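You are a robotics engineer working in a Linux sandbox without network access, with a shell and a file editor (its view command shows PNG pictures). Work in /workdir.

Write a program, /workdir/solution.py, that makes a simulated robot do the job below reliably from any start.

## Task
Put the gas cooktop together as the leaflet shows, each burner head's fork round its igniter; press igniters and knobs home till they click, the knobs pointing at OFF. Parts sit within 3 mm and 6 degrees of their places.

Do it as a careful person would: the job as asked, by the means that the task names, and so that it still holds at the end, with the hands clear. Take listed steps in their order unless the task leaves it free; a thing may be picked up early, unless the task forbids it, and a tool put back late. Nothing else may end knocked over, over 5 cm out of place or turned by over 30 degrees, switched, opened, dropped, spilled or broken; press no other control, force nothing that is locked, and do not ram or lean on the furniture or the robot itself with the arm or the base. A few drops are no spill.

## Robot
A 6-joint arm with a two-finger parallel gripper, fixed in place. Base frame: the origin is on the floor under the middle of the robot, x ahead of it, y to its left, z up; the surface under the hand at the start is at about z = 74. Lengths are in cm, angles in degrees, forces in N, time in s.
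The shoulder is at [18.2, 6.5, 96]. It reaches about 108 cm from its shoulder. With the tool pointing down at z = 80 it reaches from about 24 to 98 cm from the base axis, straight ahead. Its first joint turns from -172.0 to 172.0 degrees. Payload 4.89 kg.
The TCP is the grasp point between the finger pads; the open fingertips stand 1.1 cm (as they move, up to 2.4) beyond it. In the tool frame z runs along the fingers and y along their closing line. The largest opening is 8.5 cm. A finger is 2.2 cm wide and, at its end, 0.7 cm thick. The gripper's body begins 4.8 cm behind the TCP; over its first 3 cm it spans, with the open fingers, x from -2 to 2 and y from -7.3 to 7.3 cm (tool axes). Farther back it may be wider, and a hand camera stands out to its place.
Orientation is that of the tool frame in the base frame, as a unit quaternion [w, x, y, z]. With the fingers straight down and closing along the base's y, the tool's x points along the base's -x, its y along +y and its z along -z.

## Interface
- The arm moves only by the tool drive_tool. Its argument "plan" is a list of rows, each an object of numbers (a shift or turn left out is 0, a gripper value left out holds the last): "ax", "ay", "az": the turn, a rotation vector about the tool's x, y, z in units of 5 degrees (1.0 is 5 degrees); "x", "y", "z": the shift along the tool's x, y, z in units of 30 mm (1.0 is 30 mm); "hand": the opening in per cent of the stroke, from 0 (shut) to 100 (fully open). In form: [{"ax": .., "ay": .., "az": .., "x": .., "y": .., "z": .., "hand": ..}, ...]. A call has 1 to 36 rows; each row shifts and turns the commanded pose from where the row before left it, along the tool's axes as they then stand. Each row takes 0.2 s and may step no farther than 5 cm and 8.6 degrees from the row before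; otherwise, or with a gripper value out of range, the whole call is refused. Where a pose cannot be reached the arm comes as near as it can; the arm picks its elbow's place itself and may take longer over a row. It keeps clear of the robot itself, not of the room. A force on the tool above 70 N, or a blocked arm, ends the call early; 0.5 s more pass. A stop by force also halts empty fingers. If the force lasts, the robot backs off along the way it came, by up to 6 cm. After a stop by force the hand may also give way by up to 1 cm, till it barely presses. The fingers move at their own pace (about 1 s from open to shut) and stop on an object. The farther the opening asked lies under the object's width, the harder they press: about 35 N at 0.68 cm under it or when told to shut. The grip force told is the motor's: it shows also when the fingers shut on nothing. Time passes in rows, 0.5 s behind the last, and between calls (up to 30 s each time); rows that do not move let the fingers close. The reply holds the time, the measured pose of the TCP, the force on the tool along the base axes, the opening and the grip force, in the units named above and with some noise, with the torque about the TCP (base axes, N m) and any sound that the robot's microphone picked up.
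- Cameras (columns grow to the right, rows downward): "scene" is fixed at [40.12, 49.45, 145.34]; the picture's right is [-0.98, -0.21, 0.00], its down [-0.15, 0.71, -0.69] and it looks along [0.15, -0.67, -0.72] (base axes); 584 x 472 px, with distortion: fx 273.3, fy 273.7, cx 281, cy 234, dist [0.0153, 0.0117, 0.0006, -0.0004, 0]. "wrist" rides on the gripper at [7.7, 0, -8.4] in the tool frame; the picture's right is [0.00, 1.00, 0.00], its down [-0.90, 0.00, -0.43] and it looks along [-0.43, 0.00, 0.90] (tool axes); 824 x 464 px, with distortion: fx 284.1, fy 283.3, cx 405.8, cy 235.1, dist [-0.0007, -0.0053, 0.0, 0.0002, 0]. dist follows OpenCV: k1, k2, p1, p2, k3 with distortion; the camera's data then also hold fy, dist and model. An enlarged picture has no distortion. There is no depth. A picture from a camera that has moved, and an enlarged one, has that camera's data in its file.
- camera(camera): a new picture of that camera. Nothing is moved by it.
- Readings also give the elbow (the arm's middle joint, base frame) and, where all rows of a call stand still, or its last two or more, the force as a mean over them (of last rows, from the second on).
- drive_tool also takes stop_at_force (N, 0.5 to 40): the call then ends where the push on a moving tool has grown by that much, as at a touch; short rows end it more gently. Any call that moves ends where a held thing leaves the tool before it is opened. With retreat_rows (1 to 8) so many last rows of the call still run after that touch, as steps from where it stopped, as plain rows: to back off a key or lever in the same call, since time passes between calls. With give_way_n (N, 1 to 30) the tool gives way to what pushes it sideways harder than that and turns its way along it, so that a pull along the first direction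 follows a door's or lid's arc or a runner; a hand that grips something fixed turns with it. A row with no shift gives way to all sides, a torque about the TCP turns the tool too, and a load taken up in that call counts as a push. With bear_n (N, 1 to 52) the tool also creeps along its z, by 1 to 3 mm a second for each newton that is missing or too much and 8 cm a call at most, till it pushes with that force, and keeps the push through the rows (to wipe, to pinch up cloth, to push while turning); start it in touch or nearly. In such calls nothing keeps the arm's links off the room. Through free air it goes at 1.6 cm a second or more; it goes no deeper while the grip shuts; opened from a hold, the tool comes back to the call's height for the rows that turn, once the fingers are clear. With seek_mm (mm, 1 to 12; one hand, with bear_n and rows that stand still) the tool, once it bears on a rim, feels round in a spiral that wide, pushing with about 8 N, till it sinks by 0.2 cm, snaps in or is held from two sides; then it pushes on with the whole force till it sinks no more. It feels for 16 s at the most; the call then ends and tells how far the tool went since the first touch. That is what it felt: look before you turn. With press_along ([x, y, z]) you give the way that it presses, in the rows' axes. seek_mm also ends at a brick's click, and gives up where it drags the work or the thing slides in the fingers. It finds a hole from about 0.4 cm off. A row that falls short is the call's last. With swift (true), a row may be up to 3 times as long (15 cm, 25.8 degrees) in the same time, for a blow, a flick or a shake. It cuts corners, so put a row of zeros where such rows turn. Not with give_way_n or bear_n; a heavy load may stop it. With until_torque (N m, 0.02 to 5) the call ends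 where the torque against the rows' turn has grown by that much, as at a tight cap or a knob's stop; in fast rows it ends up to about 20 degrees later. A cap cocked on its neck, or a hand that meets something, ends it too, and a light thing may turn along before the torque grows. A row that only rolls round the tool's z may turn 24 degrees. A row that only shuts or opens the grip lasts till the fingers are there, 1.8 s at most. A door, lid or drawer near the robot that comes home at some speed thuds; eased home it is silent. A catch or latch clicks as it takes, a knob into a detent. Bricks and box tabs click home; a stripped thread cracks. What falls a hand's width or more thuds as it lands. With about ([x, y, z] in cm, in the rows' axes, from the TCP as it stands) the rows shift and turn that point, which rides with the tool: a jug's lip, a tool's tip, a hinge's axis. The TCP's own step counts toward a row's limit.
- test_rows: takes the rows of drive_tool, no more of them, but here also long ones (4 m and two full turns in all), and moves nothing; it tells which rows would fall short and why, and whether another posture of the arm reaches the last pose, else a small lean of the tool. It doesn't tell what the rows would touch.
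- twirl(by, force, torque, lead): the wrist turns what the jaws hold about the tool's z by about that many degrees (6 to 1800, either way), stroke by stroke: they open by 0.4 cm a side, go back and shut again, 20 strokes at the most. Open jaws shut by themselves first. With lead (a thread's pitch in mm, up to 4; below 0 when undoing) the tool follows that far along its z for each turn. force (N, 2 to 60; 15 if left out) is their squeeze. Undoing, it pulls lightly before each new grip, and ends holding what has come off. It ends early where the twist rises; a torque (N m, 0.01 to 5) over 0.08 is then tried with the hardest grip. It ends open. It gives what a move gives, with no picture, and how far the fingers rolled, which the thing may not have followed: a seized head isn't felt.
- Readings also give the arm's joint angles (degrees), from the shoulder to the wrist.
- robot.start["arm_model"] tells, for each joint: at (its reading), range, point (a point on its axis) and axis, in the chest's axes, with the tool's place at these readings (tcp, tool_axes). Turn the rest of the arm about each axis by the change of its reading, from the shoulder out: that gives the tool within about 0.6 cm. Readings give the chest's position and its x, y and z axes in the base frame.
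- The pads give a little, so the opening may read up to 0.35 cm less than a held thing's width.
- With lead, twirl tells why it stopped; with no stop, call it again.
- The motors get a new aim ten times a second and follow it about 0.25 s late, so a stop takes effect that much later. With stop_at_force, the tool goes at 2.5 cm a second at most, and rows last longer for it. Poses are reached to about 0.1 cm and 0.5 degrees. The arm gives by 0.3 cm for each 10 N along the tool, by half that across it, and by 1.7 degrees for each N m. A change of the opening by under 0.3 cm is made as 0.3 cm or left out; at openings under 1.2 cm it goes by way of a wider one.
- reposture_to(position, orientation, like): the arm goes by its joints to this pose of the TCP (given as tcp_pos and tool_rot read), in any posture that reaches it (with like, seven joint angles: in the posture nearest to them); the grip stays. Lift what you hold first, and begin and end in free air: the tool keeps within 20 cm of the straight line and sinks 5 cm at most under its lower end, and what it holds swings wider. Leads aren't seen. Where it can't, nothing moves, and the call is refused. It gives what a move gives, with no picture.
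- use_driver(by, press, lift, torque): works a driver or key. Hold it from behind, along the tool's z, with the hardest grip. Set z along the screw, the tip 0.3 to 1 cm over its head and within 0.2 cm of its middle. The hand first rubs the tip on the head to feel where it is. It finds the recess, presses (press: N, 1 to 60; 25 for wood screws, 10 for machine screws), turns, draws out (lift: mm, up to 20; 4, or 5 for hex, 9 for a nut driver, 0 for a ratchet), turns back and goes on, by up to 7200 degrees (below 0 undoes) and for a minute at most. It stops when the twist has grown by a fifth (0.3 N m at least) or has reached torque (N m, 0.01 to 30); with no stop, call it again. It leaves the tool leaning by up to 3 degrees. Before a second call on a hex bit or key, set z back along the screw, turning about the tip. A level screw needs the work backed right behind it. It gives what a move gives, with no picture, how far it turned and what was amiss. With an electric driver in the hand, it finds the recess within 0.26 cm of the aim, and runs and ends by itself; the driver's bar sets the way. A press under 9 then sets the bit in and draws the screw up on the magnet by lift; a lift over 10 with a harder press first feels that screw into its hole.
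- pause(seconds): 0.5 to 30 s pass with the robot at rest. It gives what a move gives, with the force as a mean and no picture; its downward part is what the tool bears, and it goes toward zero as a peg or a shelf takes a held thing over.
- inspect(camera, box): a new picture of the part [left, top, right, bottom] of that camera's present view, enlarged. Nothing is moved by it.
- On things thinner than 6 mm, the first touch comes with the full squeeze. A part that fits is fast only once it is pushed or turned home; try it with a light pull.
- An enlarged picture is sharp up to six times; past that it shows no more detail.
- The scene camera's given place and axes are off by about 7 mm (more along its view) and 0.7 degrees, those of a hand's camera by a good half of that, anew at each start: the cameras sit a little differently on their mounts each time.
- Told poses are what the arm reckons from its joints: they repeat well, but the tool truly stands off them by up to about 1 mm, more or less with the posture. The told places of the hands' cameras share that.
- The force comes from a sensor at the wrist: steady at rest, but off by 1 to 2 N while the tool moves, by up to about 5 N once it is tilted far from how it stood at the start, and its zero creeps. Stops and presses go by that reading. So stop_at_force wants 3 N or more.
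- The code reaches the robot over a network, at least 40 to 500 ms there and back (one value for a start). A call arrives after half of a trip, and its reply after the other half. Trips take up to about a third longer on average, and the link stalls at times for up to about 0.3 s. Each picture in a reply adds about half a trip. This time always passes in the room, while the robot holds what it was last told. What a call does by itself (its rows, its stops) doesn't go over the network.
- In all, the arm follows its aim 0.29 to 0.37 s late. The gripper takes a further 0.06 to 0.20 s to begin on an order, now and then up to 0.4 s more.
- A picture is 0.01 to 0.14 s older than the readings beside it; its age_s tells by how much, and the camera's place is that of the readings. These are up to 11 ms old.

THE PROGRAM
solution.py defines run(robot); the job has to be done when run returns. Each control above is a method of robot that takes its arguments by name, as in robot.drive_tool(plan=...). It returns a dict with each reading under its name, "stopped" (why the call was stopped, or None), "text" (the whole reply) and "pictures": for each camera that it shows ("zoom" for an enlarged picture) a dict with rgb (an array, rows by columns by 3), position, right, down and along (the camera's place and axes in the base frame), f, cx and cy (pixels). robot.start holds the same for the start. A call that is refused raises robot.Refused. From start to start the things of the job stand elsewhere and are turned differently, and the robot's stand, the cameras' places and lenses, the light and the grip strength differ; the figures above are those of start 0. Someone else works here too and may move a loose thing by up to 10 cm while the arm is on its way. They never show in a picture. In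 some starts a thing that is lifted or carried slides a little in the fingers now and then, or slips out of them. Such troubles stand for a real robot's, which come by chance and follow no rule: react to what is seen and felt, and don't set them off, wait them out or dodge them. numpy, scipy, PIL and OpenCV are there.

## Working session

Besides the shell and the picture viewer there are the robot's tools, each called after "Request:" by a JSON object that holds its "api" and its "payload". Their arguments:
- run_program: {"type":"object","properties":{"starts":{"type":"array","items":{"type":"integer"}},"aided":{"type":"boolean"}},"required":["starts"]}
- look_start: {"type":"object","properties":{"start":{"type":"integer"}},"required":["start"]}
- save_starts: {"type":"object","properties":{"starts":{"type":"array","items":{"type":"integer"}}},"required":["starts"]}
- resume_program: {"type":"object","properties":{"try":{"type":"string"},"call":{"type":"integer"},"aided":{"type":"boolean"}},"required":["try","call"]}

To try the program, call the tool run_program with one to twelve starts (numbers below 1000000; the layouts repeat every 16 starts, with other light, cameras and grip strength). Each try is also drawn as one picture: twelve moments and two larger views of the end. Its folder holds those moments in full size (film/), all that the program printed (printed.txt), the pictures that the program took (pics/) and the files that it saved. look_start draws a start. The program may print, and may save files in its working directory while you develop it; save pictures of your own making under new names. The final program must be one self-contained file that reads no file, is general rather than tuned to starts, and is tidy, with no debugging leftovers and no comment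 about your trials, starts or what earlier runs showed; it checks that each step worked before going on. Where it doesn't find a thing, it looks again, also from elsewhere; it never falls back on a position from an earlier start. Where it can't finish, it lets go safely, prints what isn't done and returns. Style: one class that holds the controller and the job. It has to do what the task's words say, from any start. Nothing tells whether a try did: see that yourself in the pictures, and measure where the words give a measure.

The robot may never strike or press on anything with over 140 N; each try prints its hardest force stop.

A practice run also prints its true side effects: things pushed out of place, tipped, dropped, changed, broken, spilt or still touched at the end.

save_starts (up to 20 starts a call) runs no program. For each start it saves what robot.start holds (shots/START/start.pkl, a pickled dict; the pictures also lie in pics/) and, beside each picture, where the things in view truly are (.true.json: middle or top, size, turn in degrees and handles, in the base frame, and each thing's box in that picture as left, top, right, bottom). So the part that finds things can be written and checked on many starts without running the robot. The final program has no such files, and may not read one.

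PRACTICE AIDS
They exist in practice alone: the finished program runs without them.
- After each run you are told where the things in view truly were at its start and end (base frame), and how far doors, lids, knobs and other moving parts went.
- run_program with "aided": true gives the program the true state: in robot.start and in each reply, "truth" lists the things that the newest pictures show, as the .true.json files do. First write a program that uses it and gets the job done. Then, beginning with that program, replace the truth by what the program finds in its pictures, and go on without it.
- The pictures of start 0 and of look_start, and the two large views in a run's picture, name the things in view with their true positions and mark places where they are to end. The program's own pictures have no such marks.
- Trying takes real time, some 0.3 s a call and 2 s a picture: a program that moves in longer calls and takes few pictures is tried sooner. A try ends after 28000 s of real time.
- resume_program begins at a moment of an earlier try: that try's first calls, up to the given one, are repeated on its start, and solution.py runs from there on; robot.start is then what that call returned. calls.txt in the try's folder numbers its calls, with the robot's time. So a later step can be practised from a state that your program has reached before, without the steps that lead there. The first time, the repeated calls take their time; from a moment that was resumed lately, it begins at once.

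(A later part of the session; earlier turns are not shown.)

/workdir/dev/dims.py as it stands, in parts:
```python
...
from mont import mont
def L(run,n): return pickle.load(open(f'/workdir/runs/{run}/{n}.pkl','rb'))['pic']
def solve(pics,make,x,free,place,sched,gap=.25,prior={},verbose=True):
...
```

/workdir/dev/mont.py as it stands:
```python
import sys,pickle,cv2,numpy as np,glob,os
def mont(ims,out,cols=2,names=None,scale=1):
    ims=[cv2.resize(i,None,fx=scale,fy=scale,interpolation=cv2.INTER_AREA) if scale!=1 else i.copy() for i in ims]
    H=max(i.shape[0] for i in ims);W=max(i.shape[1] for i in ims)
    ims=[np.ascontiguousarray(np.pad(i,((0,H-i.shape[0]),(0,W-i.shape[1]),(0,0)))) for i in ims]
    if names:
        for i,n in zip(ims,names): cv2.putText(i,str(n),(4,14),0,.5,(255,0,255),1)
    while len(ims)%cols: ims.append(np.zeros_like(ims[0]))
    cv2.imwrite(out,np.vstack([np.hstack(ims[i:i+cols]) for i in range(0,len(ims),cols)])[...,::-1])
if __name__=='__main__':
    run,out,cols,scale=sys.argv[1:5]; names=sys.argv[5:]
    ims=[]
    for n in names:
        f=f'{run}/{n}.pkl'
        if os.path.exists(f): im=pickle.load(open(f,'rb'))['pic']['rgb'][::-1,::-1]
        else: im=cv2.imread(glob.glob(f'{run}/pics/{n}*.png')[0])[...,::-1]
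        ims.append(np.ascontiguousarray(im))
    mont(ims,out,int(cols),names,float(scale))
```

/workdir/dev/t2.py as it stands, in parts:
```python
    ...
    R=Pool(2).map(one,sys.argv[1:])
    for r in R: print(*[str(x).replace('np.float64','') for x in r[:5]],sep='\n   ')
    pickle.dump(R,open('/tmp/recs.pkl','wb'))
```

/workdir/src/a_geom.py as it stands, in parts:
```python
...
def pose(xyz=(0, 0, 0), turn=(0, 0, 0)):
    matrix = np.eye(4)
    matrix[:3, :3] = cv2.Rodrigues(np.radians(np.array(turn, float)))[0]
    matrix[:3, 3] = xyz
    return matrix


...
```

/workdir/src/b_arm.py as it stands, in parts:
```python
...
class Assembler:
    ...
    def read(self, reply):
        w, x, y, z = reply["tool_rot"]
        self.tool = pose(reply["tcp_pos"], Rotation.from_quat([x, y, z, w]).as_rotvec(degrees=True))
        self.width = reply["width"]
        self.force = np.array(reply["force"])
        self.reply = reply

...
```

```bash
cd /workdir; grep -v "^   fit#.*(0.0[0-9]* .*XXXX" runs/013_start0/log.txt | sed 's/np.float64//g' | cut -c1-330 | tail -n +1 | awk '/ plan /{f=1} f||/note|calib|fingers/' | head -130
```

```text
#15 calibrate (np.True_, '(65.81 -28.54 79.00|-0.0 -0.0 -134.7)', '(-0.25 0.06 -0.19|0.0 0.5 -0.0)')
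#16 find_fingers (0.10 0.04 -0.03|-0.0 0.0 0.0)
#26 note missing ['large drip ring', 'small drip ring', 'large burner head', 'small burner head', 'small flame cap', 'pan support']
#31 note missing ['small drip ring', 'small burner head', 'small flame cap', 'pan support']
#33 note missing ['small drip ring', 'small burner head', 'small flame cap', 'pan support']
#38 note missing ['small burner head']
#41 note missing []
#41 plan large drip ring at (-43.65 -19.85 -5.01|0.0 0.0 134.7) cost 0.5 tilt 0->0 open 3.7 seat
   #42 {} stop: None F [-0.2, -0.5, 0.1] T [0.08, -0.03, 0.02] w 8.53 z 83.78 {"joints allow a turn about the tool's z of": [160.0, -180.0]}
   fit#43 large drip ring d=(-0.04 -0.01 0.02|0.0 0.0 0.0) o0.98 i0.99 s0.96
   #44 {} stop: None F [-0.4, -0.2, 0.0] T [0.03, -0.07, 0.02] w 3.75 z 83.78 {'mean force': [-0.15, -0.35, -0.06], "joints allow a turn about the tool's z of": [160.0, -180.0]}
   #45 {} stop: None F [0.1, -0.3, 0.2] T [0.06, 0.01, 0.02] w 3.75 z 81.8 {"joints allow a turn about the tool's z of": [160.0, -180.0]}
   #46 {'stop_at_force': 5} stop: None F [0.1, -0.3, 0.4] T [0.07, 0.0, 0.03] w 3.75 z 76.79 {"joints allow a turn about the tool's z of": [160.0, -180.0]}
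   #47 {} stop: None F [0.3, -0.4, 0.4] T [0.06, 0.05, 0.03] w 3.75 z 76.79 {"joints allow a turn about the tool's z of": [160.0, -180.0]}
   #48 {} stop: None F [-0.3, -0.4, 1.0] T [0.02, -0.04, 0.0] w 1.92 z 76.79 {'mean force': [-0.05, -0.31, 0.57], "joints allow a turn about the tool's z of": [160.0, -180.0]}
#48 take (True, 'w', 1.92)
   #49 {} stop: None F [0.8, -0.2, -0.7] T [0.09, 0.09, 0.01] w 1.92 z 84.61 {"joints allow a turn about the tool's z of": [170.0, -170.0]}
   fit#50 hob d=(-0.02 -0.02 0.03|0.0 0.0 -0.0) o0.95 i0.90 s0.20
   fit#51 large drip ring d=(-0.03 -0.01 0.03|-0.1 -0.2 -0.0) o0.87 i0.97 s0.74
   #52 {} stop: None F [-0.3, 0.3, 0.3] T [0.0, -0.07, 0.01] w 1.92 z 83.87 {"joints allow a turn about the tool's z of": [170.0, -170.0]}
   #53 {} stop: None F [-0.3, -0.3, -0.5] T [0.1, -0.05, 0.0] w 1.92 z 83.86 {"joints allow a turn about the tool's z of": [170.0, -170.0]}
   #54 {} stop: None F [0.1, -0.2, -0.2] T [0.07, -0.01, 0.0] w 1.92 z 83.9 {"joints allow a turn about the tool's z of": [170.0, -170.0]}
   #55 {'stop_at_force': 4} stop: None F [0.2, -0.5, -0.4] T [0.09, 0.02, 0.0] w 1.92 z 82.19 {"joints allow a turn about the tool's z of": [170.0, -170.0]}
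   release part at (-8.23 3.57 0.41|0.1 0.3 105.0) F [ 0.2 -0.5 -0.4] w 1.92
   #56 {} stop: None F [-0.1, -0.7, 0.2] T [0.11, -0.01, 0.02] w 2.85 z 82.2 {'mean force': [0.17, -0.52, 0.02], "joints allow a turn about the tool's z of": [170.0, -170.0]}
   #57 {} stop: None F [0.1, -0.5, 0.4] T [0.08, 0.02, 0.01] w 2.85 z 89.24 {"joints allow a turn about the tool's z of": [170.0, -170.0]}
   #58 {} stop: None F [0.2, -0.8, 0.3] T [0.13, 0.04, 0.01] w 8.53 z 89.24 {'mean force': [0.13, -0.63, 0.41], "joints allow a turn about the tool's z of": [170.0, -170.0]}
#58 let_go 
#58 set_down True
   fit#59 large drip ring d=(-0.01 -0.05 0.02|-0.1 -0.0 -0.0) o0.99 i0.96 s0.74
#59 seated True
#59 install ==== large large drip ring True t=89 cpu=24
#59 plan small drip ring at (38.49 -24.34 -4.99|0.0 0.0 134.7) cost 1.4 tilt 0->0 open 3.7 seat
   #60 {} stop: None F [0.3, -0.5, 0.1] T [0.09, 0.04, -0.01] w 8.53 z 83.62 {"joints allow a turn about the tool's z of": [180.0, -170.0]}
   fit#61 small drip ring d=(-0.02 -0.05 0.03|0.0 0.0 0.0) o0.94 i0.97 s0.97
   #62 {} stop: None F [0.6, -0.3, 0.1] T [0.06, 0.08, -0.01] w 3.75 z 83.62 {'mean force': [0.45, -0.32, 0.31], "joints allow a turn about the tool's z of": [180.0, -170.0]}
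   #63 {} stop: None F [0.4, 0.1, 0.3] T [-0.01, 0.04, 0.02] w 3.75 z 81.64 {"joints allow a turn about the tool's z of": [180.0, -170.0]}
   #64 {'stop_at_force': 5} stop: None F [0.3, -0.1, 0.4] T [0.0, 0.04, 0.01] w 3.75 z 76.69 {"joints allow a turn about the tool's z of": [180.0, -170.0]}
   #65 {} stop: None F [0.1, -0.3, -0.1] T [0.05, 0.01, 0.02] w 3.75 z 76.79 {"joints allow a turn about the tool's z of": [180.0, -170.0]}
   #66 {} stop: None F [0.2, 0.5, 1.7] T [0.12, 0.01, 0.07] w 1.92 z 76.8 {'mean force': [0.21, -0.1, 0.07], "joints allow a turn about the tool's z of": [180.0, -170.0]}
#66 take (True, 'w', 1.92)
   #67 {} stop: None F [0.0, -0.4, -0.2] T [0.04, 0.04, 0.01] w 1.92 z 84.42 {"joints allow a turn about the tool's z of": [180.0, -170.0]}
   fit#68 hob d=(-0.04 0.03 0.03|0.0 0.0 -0.0) o0.92 i0.90 s0.25
   fit#69 small drip ring d=(-0.04 -0.00 -0.00|0.1 0.1 0.0) o0.84 i0.98 s0.74
   #70 {} stop: None F [0.4, -0.5, 0.0] T [0.07, 0.09, 0.0] w 1.92 z 83.74 {"joints allow a turn about the tool's z of": [180.0, -170.0]}
   #71 {} stop: None F [0.6, -0.6, -0.1] T [0.08, 0.1, 0.0] w 1.92 z 83.84 {"joints allow a turn about the tool's z of": [180.0, -170.0]}
   #72 {} stop: None F [0.3, 0.1, 0.0] T [-0.02, 0.08, 0.0] w 1.92 z 83.91 {"joints allow a turn about the tool's z of": [180.0, -170.0]}
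   #73 {} stop: None F [0.3, 0.0, 0.1] T [-0.01, 0.07, 0.0] w 1.92 z 83.89 {"joints allow a turn about the tool's z of": [180.0, -170.0]}
   #74 {} stop: None F [0.3, -0.2, -0.2] T [0.01, 0.06, 0.0] w 1.92 z 83.89 {"joints allow a turn about the tool's z of": [180.0, -170.0]}
   #75 {'stop_at_force': 4} stop: None F [-0.5, 0.1, 0.5] T [-0.03, -0.03, 0.02] w 1.92 z 82.19 {"joints allow a turn about the tool's z of": [180.0, -170.0]}
   release part at (8.14 3.56 0.45|-0.4 -0.2 -89.9) F [-0.5  0.1  0.5] w 1.92
   #76 {} stop: None F [-0.3, 0.1, 0.7] T [-0.02, -0.03, 0.01] w 2.45 z 82.19 {'mean force': [-0.44, -0.04, 0.51], "joints allow a turn about the tool's z of": [180.0, -170.0]}
   #77 {} stop: None F [0.2, 0.3, 0.1] T [-0.04, 0.04, 0.01] w 2.45 z 89.19 {"joints allow a turn about the tool's z of": [180.0, -170.0]}
   #78 {} stop: None F [-0.1, 0.2, -0.1] T [-0.03, 0.0, 0.02] w 8.53 z 89.17 {'mean force': [0.13, 0.25, 0.08], "joints allow a turn about the tool's z of": [180.0, -170.0]}
#78 let_go 
#78 set_down True
   fit#79 small drip ring d=(-0.01 0.08 0.02|0.1 -0.0 -0.0) o0.99 i0.95 s0.77
#79 seated True
#79 install ==== small small drip ring True t=119 cpu=26
#79 plan igniter at (-4.48 -16.73 -4.41|56.0 -76.8 56.0) cost 1.5 tilt 45->45 open 3.0 seat
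   #80 {} stop: None F [-0.7, 0.4, 0.5] T [0.04, -0.02, 0.07] w 8.53 z 83.46 {"joints allow a turn about the tool's z of": [130.0, -210.0]}
   fit#81 igniter d=(0.08 0.02 0.10|-0.5 0.0 -0.0) o1.00 i1.00 s1.00
   #82 {} stop: None F [-0.9, 0.4, 0.6] T [0.05, -0.03, 0.09] w 3.04 z 83.47 {'mean force': [-0.89, 0.44, 0.65], "joints allow a turn about the tool's z of": [130.0, -210.0]}
   #83 {} stop: None F [-0.5, 0.6, 0.8] T [0.01, 0.01, 0.03] w 3.04 z 81.55 {"joints allow a turn about the tool's z of": [130.0, -210.0]}
   #84 {'stop_at_force': 5} stop: None F [-0.4, 0.7, 0.0] T [-0.04, -0.01, 0.02] w 3.04 z 76.64 {"joints allow a turn about the tool's z of": [130.0, -210.0]}
   #85 {} stop: None F [-1.0, 1.0, -0.4] T [-0.13, -0.09, 0.06] w 3.04 z 76.7 {"joints allow a turn about the tool's z of": [130.0, -210.0]}
   #86 {} stop: None F [-0.1, 1.7, 0.0] T [-0.14, 0.03, -0.07] w 3.04 z 76.81 {"joints allow a turn about the tool's z of": [130.0, -210.0]}
   #87 {} stop: None F [-1.2, 1.3, 0.6] T [-0.08, -0.07, 0.04] w 1.21 z 76.81 {'mean force': [-0.7, 1.57, 0.34], "joints allow a turn about the tool's z of": [130.0, -210.0]}
#87 take (True, 'w', 1.21)
   #88 {} stop: None F [-0.4, -1.7, 0.3] T [0.18, -0.06, -0.04] w 1.21 z 84.31 {"joints allow a turn about the tool's z of": [140.0, -210.0]}
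   fit#89 hob d=(-0.01 -0.02 0.01|0.0 0.0 -0.0) o0.93 i0.90 s0.20
   fit#90 igniter d=(-0.09 0.01 -0.01|0.6 0.4 0.0) o1.00 i0.99 s1.00
   #91 {} stop: None F [-0.4, -1.5, 0.4] T [0.15, -0.06, -0.03] w 1.21 z 83.58 {"joints allow a turn about the tool's z of": [140.0, -210.0]}
   #92 {} stop: None F [-0.3, -1.3, 0.6] T [0.14, -0.05, -0.05] w 1.21 z 83.79 {"joints allow a turn about the tool's z of": [140.0, -210.0]}
   #93 {} stop: None F [-0.2, -0.8, 0.6] T [0.07, -0.06, -0.02] w 1.21 z 83.8 {"joints allow a turn about the tool's z of": [130.0, -210.0]}
   #94 {} stop: None F [-0.8, -1.8, -0.2] T [0.25, -0.12, -0.08] w 1.21 z 83.7 {"joints allow a turn about the tool's z of": [140.0, -210.0]}
   #95 {} stop: None F [0.2, -1.7, 0.4] T [0.16, -0.01, 0.01] w 1.21 z 83.69 {"joints allow a turn about the tool's z of": [140.0, -210.0]}
   #96 {'stop_at_force': 4} stop: stopped in row 5: the force on the tool changed by as much as was asked; the commanded pose now lies on the row's line, as far along as the tool got F [1.0, -1.5, 1.0] T [0.08, -0.03, -0.02] w 1.21 z 83.5 {"joints allow a turn about the tool's z of": [140.0, -210.0], 'stopped in row 5': "the for
   #97 {'bear_n': 30, 'press_along': [-0.7, -0.0, 0.71], 'seek_mm': 3} stop: stopped in row 8: it sank and bears again, or is held from two sides; the commanded pose is now the measured one F [0.5, -1.2, 5.5] T [0.33, -0.03, 0.03] w 1.21 z 82.25 {'mean force': [1.26, -1.15, 12.48], "joints allow a turn about the tool's z of": [1
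   bear (30,) {'seek': 3} sank 1.25 part (-5.72 6.27 1.78|-2.3 6.4 44.9) | t: 147.3 tcp_pos: [74.23, -31.3, 82.25] tool_rot: [-0.305, 0.638, 0.637, 0.307] force: [0.5, -1.2, 5.5] mean force: [1.26, -1.15, 12.48] torque: [0.33, -0.03, 0.03] width: 1.21 finger_force: 34.6 joint angles: [-45.5, 64.3, 0.0, 41.0, 63.8, 56.7, 31.7] el
   release part at (-5.72 6.27 1.78|-2.3 6.4 44.9) F [ 0.5 -1.2  5.5] w 1.21
   #98 {} stop: None F [0.2, -2.1, 1.7] T [0.19, 0.0, 0.0] w 2.17 z 82.27 {'mean force': [0.45, -1.82, 1.7], "joints allow a turn about the tool's z of": [140.0, -200.0], 'heard': 'snap'}
   #99 {} stop: None F [-0.5, -2.0, -0.3] T [0.28, -0.07, -0.09] w 2.17 z 89.16 {"joints allow a turn about the tool's z of": [140.0, -200.0]}
   #100 {} stop: None F [-0.3, -1.9, -0.2] T [0.26, -0.05, -0.06] w 8.53 z 89.17 {'mean force': [-0.43, -2.06, -0.16], "joints allow a turn about the tool's z of": [140.0, -200.0]}
#100 let_go 
#100 set_down True
   fit#101 igniter d=(0.07 -0.02 0.07|-0.2 0.0 -0.0) o1.00 i1.00 s1.00
#101 seated True
#101 install ==== large igniter True t=152 cpu=27
#101 plan igniter at (-0.72 -18.60 -4.41|-54.8 -77.4 -54.8) cost 2.8 tilt 0->0 open 3.0 STAGE (9.55 -24.29 -4.40|119.1 -16.0 119.1)
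   #102 {} stop: None F [0.2, 0.4, 0.3] T [-0.05, 0.03, 0.01] w 8.53 z 83.49 {"joints allow a turn about the tool's z of": [180.0, -160.0]}
   fit#103 igniter d=(0.03 0.00 -0.00|0.3 0.0 0.0) o0.96 i1.00 s1.00
   #104 {} stop: None F [0.2, 0.5, 0.4] T [-0.07, 0.03, 0.02] w 3.01 z 83.5 {'mean force': [0.3, 0.52, 0.22], "joints allow a turn about the tool's z of": [180.0, -160.0]}
   #105 {} stop: None F [0.2, 0.8, 0.3] T [-0.11, 0.03, -0.01] w 3.01 z 81.51 {"joints allow a turn about the tool's z of": [180.0, -160.0]}
   #106 {'stop_at_force': 5} stop: None F [-0.1, 0.3, 0.4] T [-0.03, -0.03, 0.0] w 3.01 z 76.49 {"joints allow a turn about the tool's z of": [180.0, -160.0]}
   #107 {} stop: None F [-0.1, 0.2, 0.2] T [-0.01, -0.02, 0.02] w 3.01 z 76.61 {"joints allow a turn about the tool's z of": [180.0, -160.0]}
   #108 {} stop: None F [0.0, 0.4, 0.2] T [-0.04, -0.01, 0.01] w 1.21 z 76.61 {'mean force': [-0.23, 0.25, 0.18], "joints allow a turn about the tool's z of": [180.0, -160.0]}
#108 take (True, 'w', 1.21)
   #109 {} stop: None F [0.4, 0.4, 0.5] T [-0.05, 0.05, 0.0] w 1.21 z 77.81 {"joints allow a turn about the tool's z of": [70.0, -270.0]}
   fit#110 igniter d=(0.02 -0.01 0.01|0.3 -0.3 -0.0) o0.98 i0.99 s1.00
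   #111 {} stop: None F [0.5, -0.4, 0.0] T [0.06, 0.06, 0.03] w 1.21 z 77.09 {"joints allow a turn about the tool's z of": [70.0, -270.0]}
   #112 {} stop: None F [0.4, 0.5, 0.0] T [-0.06, 0.06, 0.0] w 1.21 z 77.18 {"joints allow a turn about the tool's z of": [70.0, -270.0]}
   #113 {'stop_at_force': 4} stop: stopped in row 8: the force on the tool changed by as much as was asked; the commanded pose now lies on the row's line, as far along as the tool got F [0.2, 0.5, 0.8] T [-0.02, 0.05, 0.01] w 1.21 z 76.59 {"joints allow a turn about the tool's z of": [70.0, -270.0], 'stopped in row 8': "the forc
   release part at (9.51 -24.26 -4.38|119.3 -15.4 119.0) F [0.2 0.5 0.8] w 1.21
   #114 {} stop: None F [0.1, 0.5, 0.2] T [-0.05, 0.04, 0.0] w 3.04 z 76.59 {'mean force': [0.2, 0.43, 0.32], "joints allow a turn about the tool's z of": [70.0, -270.0]}
   #115 {} stop: None F [-0.2, 0.4, -0.3] T [-0.05, -0.03, -0.01] w 3.04 z 83.55 {"joints allow a turn about the tool's z of": [70.0, -270.0]}
   #116 {} stop: None F [-0.3, 0.6, -0.5] T [-0.08, -0.04, 0.0] w 8.49 z 83.56 {'mean force': [-0.25, 0.43, -0.43], "joints allow a turn about the tool's z of": [70.0, -270.0]}
#116 let_go 
#116 set_down True
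#116 plan igniter at (9.55 -24.29 -4.40|119.1 -16.0 119.1) cost 1.0 tilt 60->30 open 3.0 seat
   #117 {} stop: None F [-0.8, 0.4, 0.2] T [0.01, -0.04, -0.07] w 8.49 z 83.22 {"joints allow a turn about the tool's z of": [120.0, -220.0]}
   fit#118 igniter d=(-0.00 0.38 0.20|0.2 0.0 0.0) o0.98 i0.99 s1.00
   #119 {} stop: None F [-1.2, 0.4, 0.3] T [0.0, -0.07, -0.1] w 3.01 z 83.21 {'mean force': [-0.93, 0.22, 0.13], "joints allow a turn about the tool's z of": [120.0, -220.0]}
   #120 {} stop: None F [-0.9, 0.1, 0.2] T [0.02, -0.06, -0.06] w 3.01 z 81.23 {"joints allow a turn about the tool's z of": [130.0, -220.0]}
   #121 {'stop_at_force': 5} stop: None F [-0.7, 0.0, 0.0] T [0.04, -0.07, -0.03] w 3.01 z 76.19 {"joints allow a turn about the tool's z of": [130.0, -220.0]}
   #122 {} stop: None F [-0.7, 0.4, 1.0] T [0.01, -0.02, -0.04] w 1.15 z 76.2 {'mean force': [-0.64, 0.17, 0.67], "joints allow a turn about the tool's z of": [130.0, -220.0]}
#122 take (True, 'w', 1.15)
   #123 {} stop: None F [0.1, -0.1, 0.4] T [0.02, 0.02, 0.04] w 1.15 z 84.96 {"joints allow a turn about the tool's z of": [280.0, -70.0]}
   fit#124 hob d=(-0.03 0.02 0.02|0.0 0.0 -0.0) o1.00 i0.88 s0.24
   fit#125 igniter d=(0.10 -0.01 -0.14|-0.6 0.8 -0.0) o1.00 i0.98 s0.61
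   #126 {} stop: None F [-0.2, 0.0, 0.5] T [0.0, -0.01, 0.0] w 1.15 z 84.44 {"joints allow a turn about the tool's z of": [280.0, -70.0]}
   #127 {} stop: None F [-0.2, -0.1, 0.6] T [-0.01, -0.01, 0.01] w 1.15 z 84.47 {"joints allow a turn about the tool's z of": [280.0, -70.0]}
   #128 {'stop_at_force': 4} stop: stopped in row 7: the force on the tool changed by as much as was asked; the commanded pose now lies on the row's line, as far along as the tool got F [-0.3, -0.6, -0.4] T [-0.05, 0.04, 0.0] w 1.15 z 83.93 {"joints allow a turn about the tool's z of": [280.0, -70.0], 'stopped in row 7': "the fo
   #129 {'bear_n': 30, 'press_along': [0.49, 0.01, 0.87], 'seek_mm': 3} stop: None F [-5.3, -0.8, 8.3] T [-0.01, 0.01, 0.01] w 1.15 z 83.21 {'mean force': [-0.51, -0.06, 6.92], "joints allow a turn about the tool's z of": [270.0, -70.0], 'the tool went since the first touch': [-0.09, -0.05, -0.09]}
   bear (30,) {'seek': 3} sank 0.72 part (10.60 5.97 1.80|1.0 0.8 -1.7) | t: 220.2 tcp_pos: [61.5, -41.31, 83.21] tool_rot: [0.246, -0.362, 0.895, 0.087] force: [-5.3, -0.8, 8.3] mean force: [-0.51, -0.06, 6.92] torque: [-0.01, 0.01, 0.01] width: 1.15 finger_force: 35.3 joint angles: [-58.2, 37.6, 0.0, 91.2, 123.2, 60.2, -103.8]
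   release part at (10.60 5.97 1.80|1.0 0.8 -1.7) F [-5.3 -0.8  8.3] w 1.15
   #130 {} stop: None F [-0.5, 0.8, 0.6] T [-0.09, -0.05, -0.05] w 2.05 z 83.22 {'mean force': [-0.42, 0.8, 0.86], "joints allow a turn about the tool's z of": [280.0, -70.0]}
   #131 {} stop: None F [0.2, 0.1, 0.2] T [0.0, 0.02, 0.02] w 2.05 z 89.88 {"joints allow a turn about the tool's z of": [270.0, -70.0]}
   #132 {} stop: None F [-0.3, 0.4, 0.2] T [-0.05, -0.04, -0.03] w 8.53 z 89.95 {'mean force': [-0.17, 0.45, 0.08], "joints allow a turn about the tool's z of": [270.0, -70.0]}
#132 let_go 
```

```bash
cd /workdir; cat > dev/lg.sh <<'E'
#!/bin/bash
# usage: lg.sh RUN [from-call] ; compact log
python3 - "$@" <<'P'
import sys,re
t=open('/workdir/runs/'+sys.argv[1]+'/log.txt').read()
lo=int(sys.argv[2]) if len(sys.argv)>2 else 0; hi=int(sys.argv[3]) if len(sys.argv)>3 else 1e9
n=0
for l in t.split('\n'):
    m=re.search(r'#(\d+)',l)
    if m: n=int(m.group(1))
    if not lo<=n<=hi: continue
    l=re.sub(r'"joints allow[^\]]*\],? ?','',l); l=re.sub(r"'stopped in row \d+': \"[^\"]*\"",'',l); l=l.replace('np.float64','').replace('np.True_','True').replace('np.False_','False')
    l=re.sub(r'; the commanded pose[^F]*',' ',l).replace('the force on the tool changed by as much as was asked','touch'); l=re.sub(r'\| t: .*','',l)
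    if re.match(r'   #\d+ \{\} stop: None',l) and 'heard' not in l: continue
    if re.match(r'#\d+ let_go',l): continue
    print(l[:260])
P
E
chmod +x dev/lg.sh; dev/lg.sh 013_start0 132; grep -A3 -m1 "^97 \|^129 " runs/013_start0/calls.txt
```

```text
#132 set_down True
   fit#133 igniter d=(0.07 -0.02 0.20|-0.2 0.2 0.0) o0.99 i1.00 s0.80
#133 seated True
#133 install ==== small igniter True t=225 cpu=30
#133 plan large burner head at (-28.16 -2.19 -4.95|0.0 0.0 -79.2) cost 0.9 tilt 0->0 open 7.6 seat
   fit#135 large burner head d=(0.01 -0.01 0.04|0.0 0.0 0.1) o1.00 i0.99 s1.00
   #138 {'stop_at_force': 5} stop: None F [0.0, 0.6, 0.4] T [-0.06, 0.0, -0.01] w 7.63 z 77.01 {}
#140 take (True, 'w', 5.8)
   fit#142 hob d=(-0.05 -0.01 0.04|0.0 0.0 -0.1) o1.00 i0.84 s0.22
   fit#143 large burner head d=(-0.01 -0.00 -0.02|0.1 -0.0 0.1) o0.99 i0.97 s1.00
   #146 {'stop_at_force': 4} stop: stopped in row 16: touch F [0.6, -0.2, 0.6] T [-0.09, -0.01, 0.02] w 5.8 z 83.64 {}
   #147 {'bear_n': 8, 'press_along': [-0.0, -0.0, 1.0], 'seek_mm': 3} stop: stopped in row 8: it sank and bears again, or is held from two sides F [-1.0, 0.1, 1.1] T [-0.04, -0.13, 0.02] w 5.8 z 82.95 {'mean force': [-0.27, -1.13, 4.36], 'the tool went since t
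   bear (8,) {'seek': 3} sank 0.69 part (-8.25 3.63 0.98|-0.1 -0.1 45.2) 
   release part at (-8.25 3.63 0.98|-0.1 -0.1 45.2) F [-1.   0.1  1.1] w 5.8
#150 set_down True
   fit#151 large burner head d=(-0.06 -0.00 0.03|-0.1 -0.2 -0.8) o0.99 i0.97 s0.99
#151 seated True
#151 install ==== large large burner head True t=256 cpu=31
#151 plan small burner head at (23.28 11.25 -4.97|0.0 0.0 167.5) cost 0.7 tilt 0->0 open 6.6 seat
   fit#153 small burner head d=(-0.04 0.00 0.04|0.0 0.0 -0.2) o1.00 i1.00 s1.00
   #156 {'stop_at_force': 5} stop: None F [0.4, 0.4, -0.3] T [-0.06, 0.05, 0.01] w 6.63 z 77.18 {}
#157 take (True, 'w', 4.8)
   #158 {} stop: stopped in row 7: the held thing left the tool F [0.3, 0.8, -0.2] T [-0.12, 0.05, 0.02] w 2.36 z 87.7 {'heard': 'thud', 'stopped in row 7': 'the held thing left the tool 
#158 set_down False
#158 install ==== small small burner head False t=269 cpu=31

97 147.3 s drive_tool
98 148.8 s drive_tool
99 150.3 s drive_tool
100 152.0 s drive_tool
```

View /workdir/runs/013_start0/film.png

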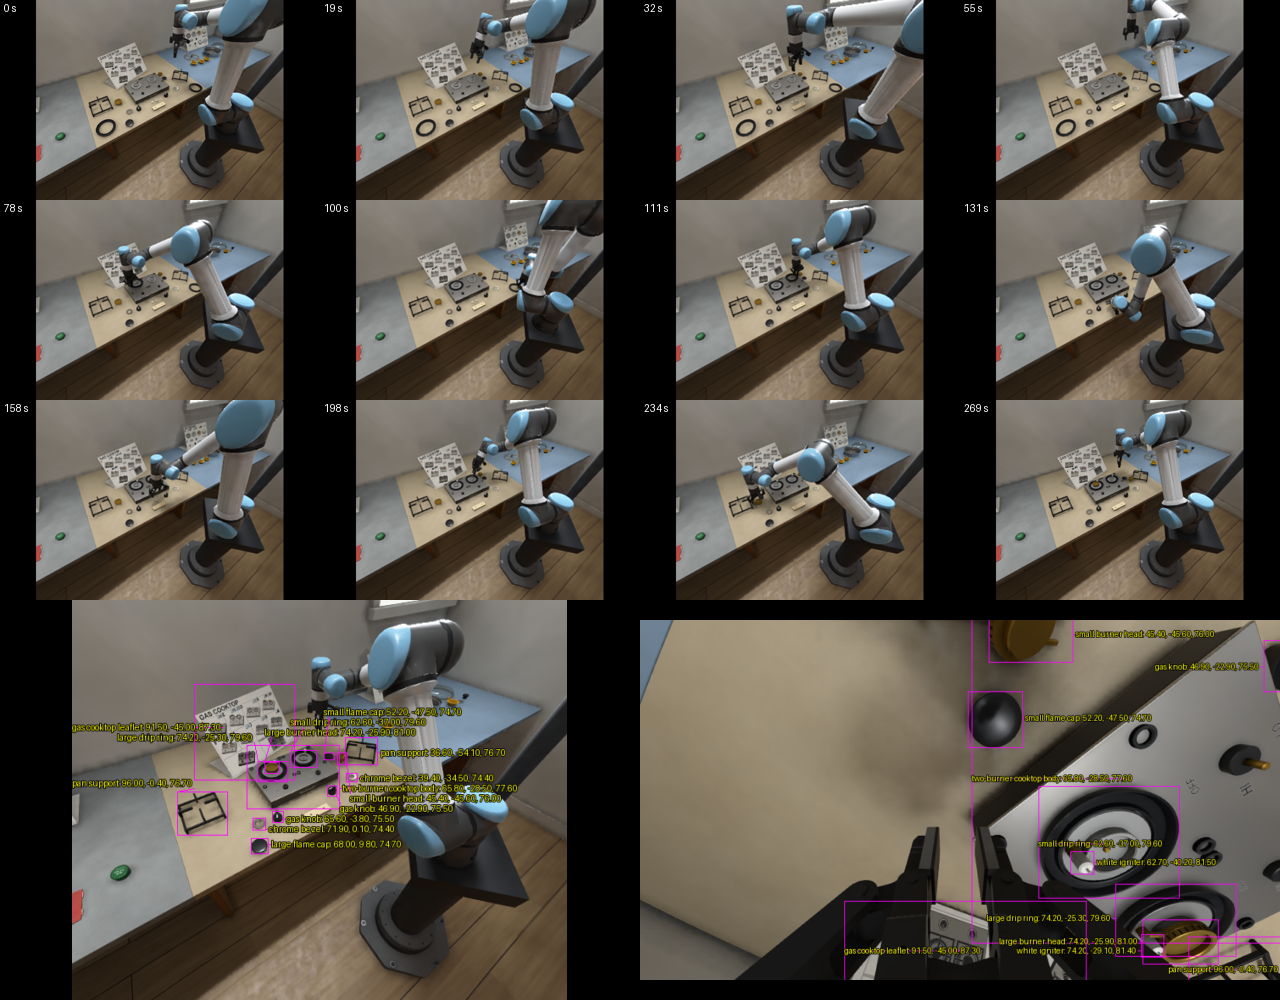

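```bash
cd /workdir; ls runs/013_start0/film runs/013_start0/pics | tail -22 | tr '\n' ' '; python3 - <<'E'
import cv2,glob,sys
sys.path.insert(0,'dev')
from mont import mont
r='runs/013_start0/'
mont([cv2.imread(r+f)[...,::-1] for f in ('fit090.jpg','fit101.jpg','fit125.jpg','fit133.jpg','fit143.jpg','fit051.jpg')],'v/a.png',2,None,.8)
E
```

```text
125_zoom.json 125_zoom.png 133_zoom.json 133_zoom.png 142_zoom.json 142_zoom.png 149_zoom.json 149_zoom.png 150_zoom.json 150_zoom.png 159_zoom.json 159_zoom.png 161_zoom.json 161_zoom.png 169_zoom.json 169_zoom.png 170_zoom.json 170_zoom.png 179_zoom.json 179_zoom.png 181_zoom.json 181_zoom.png 
```

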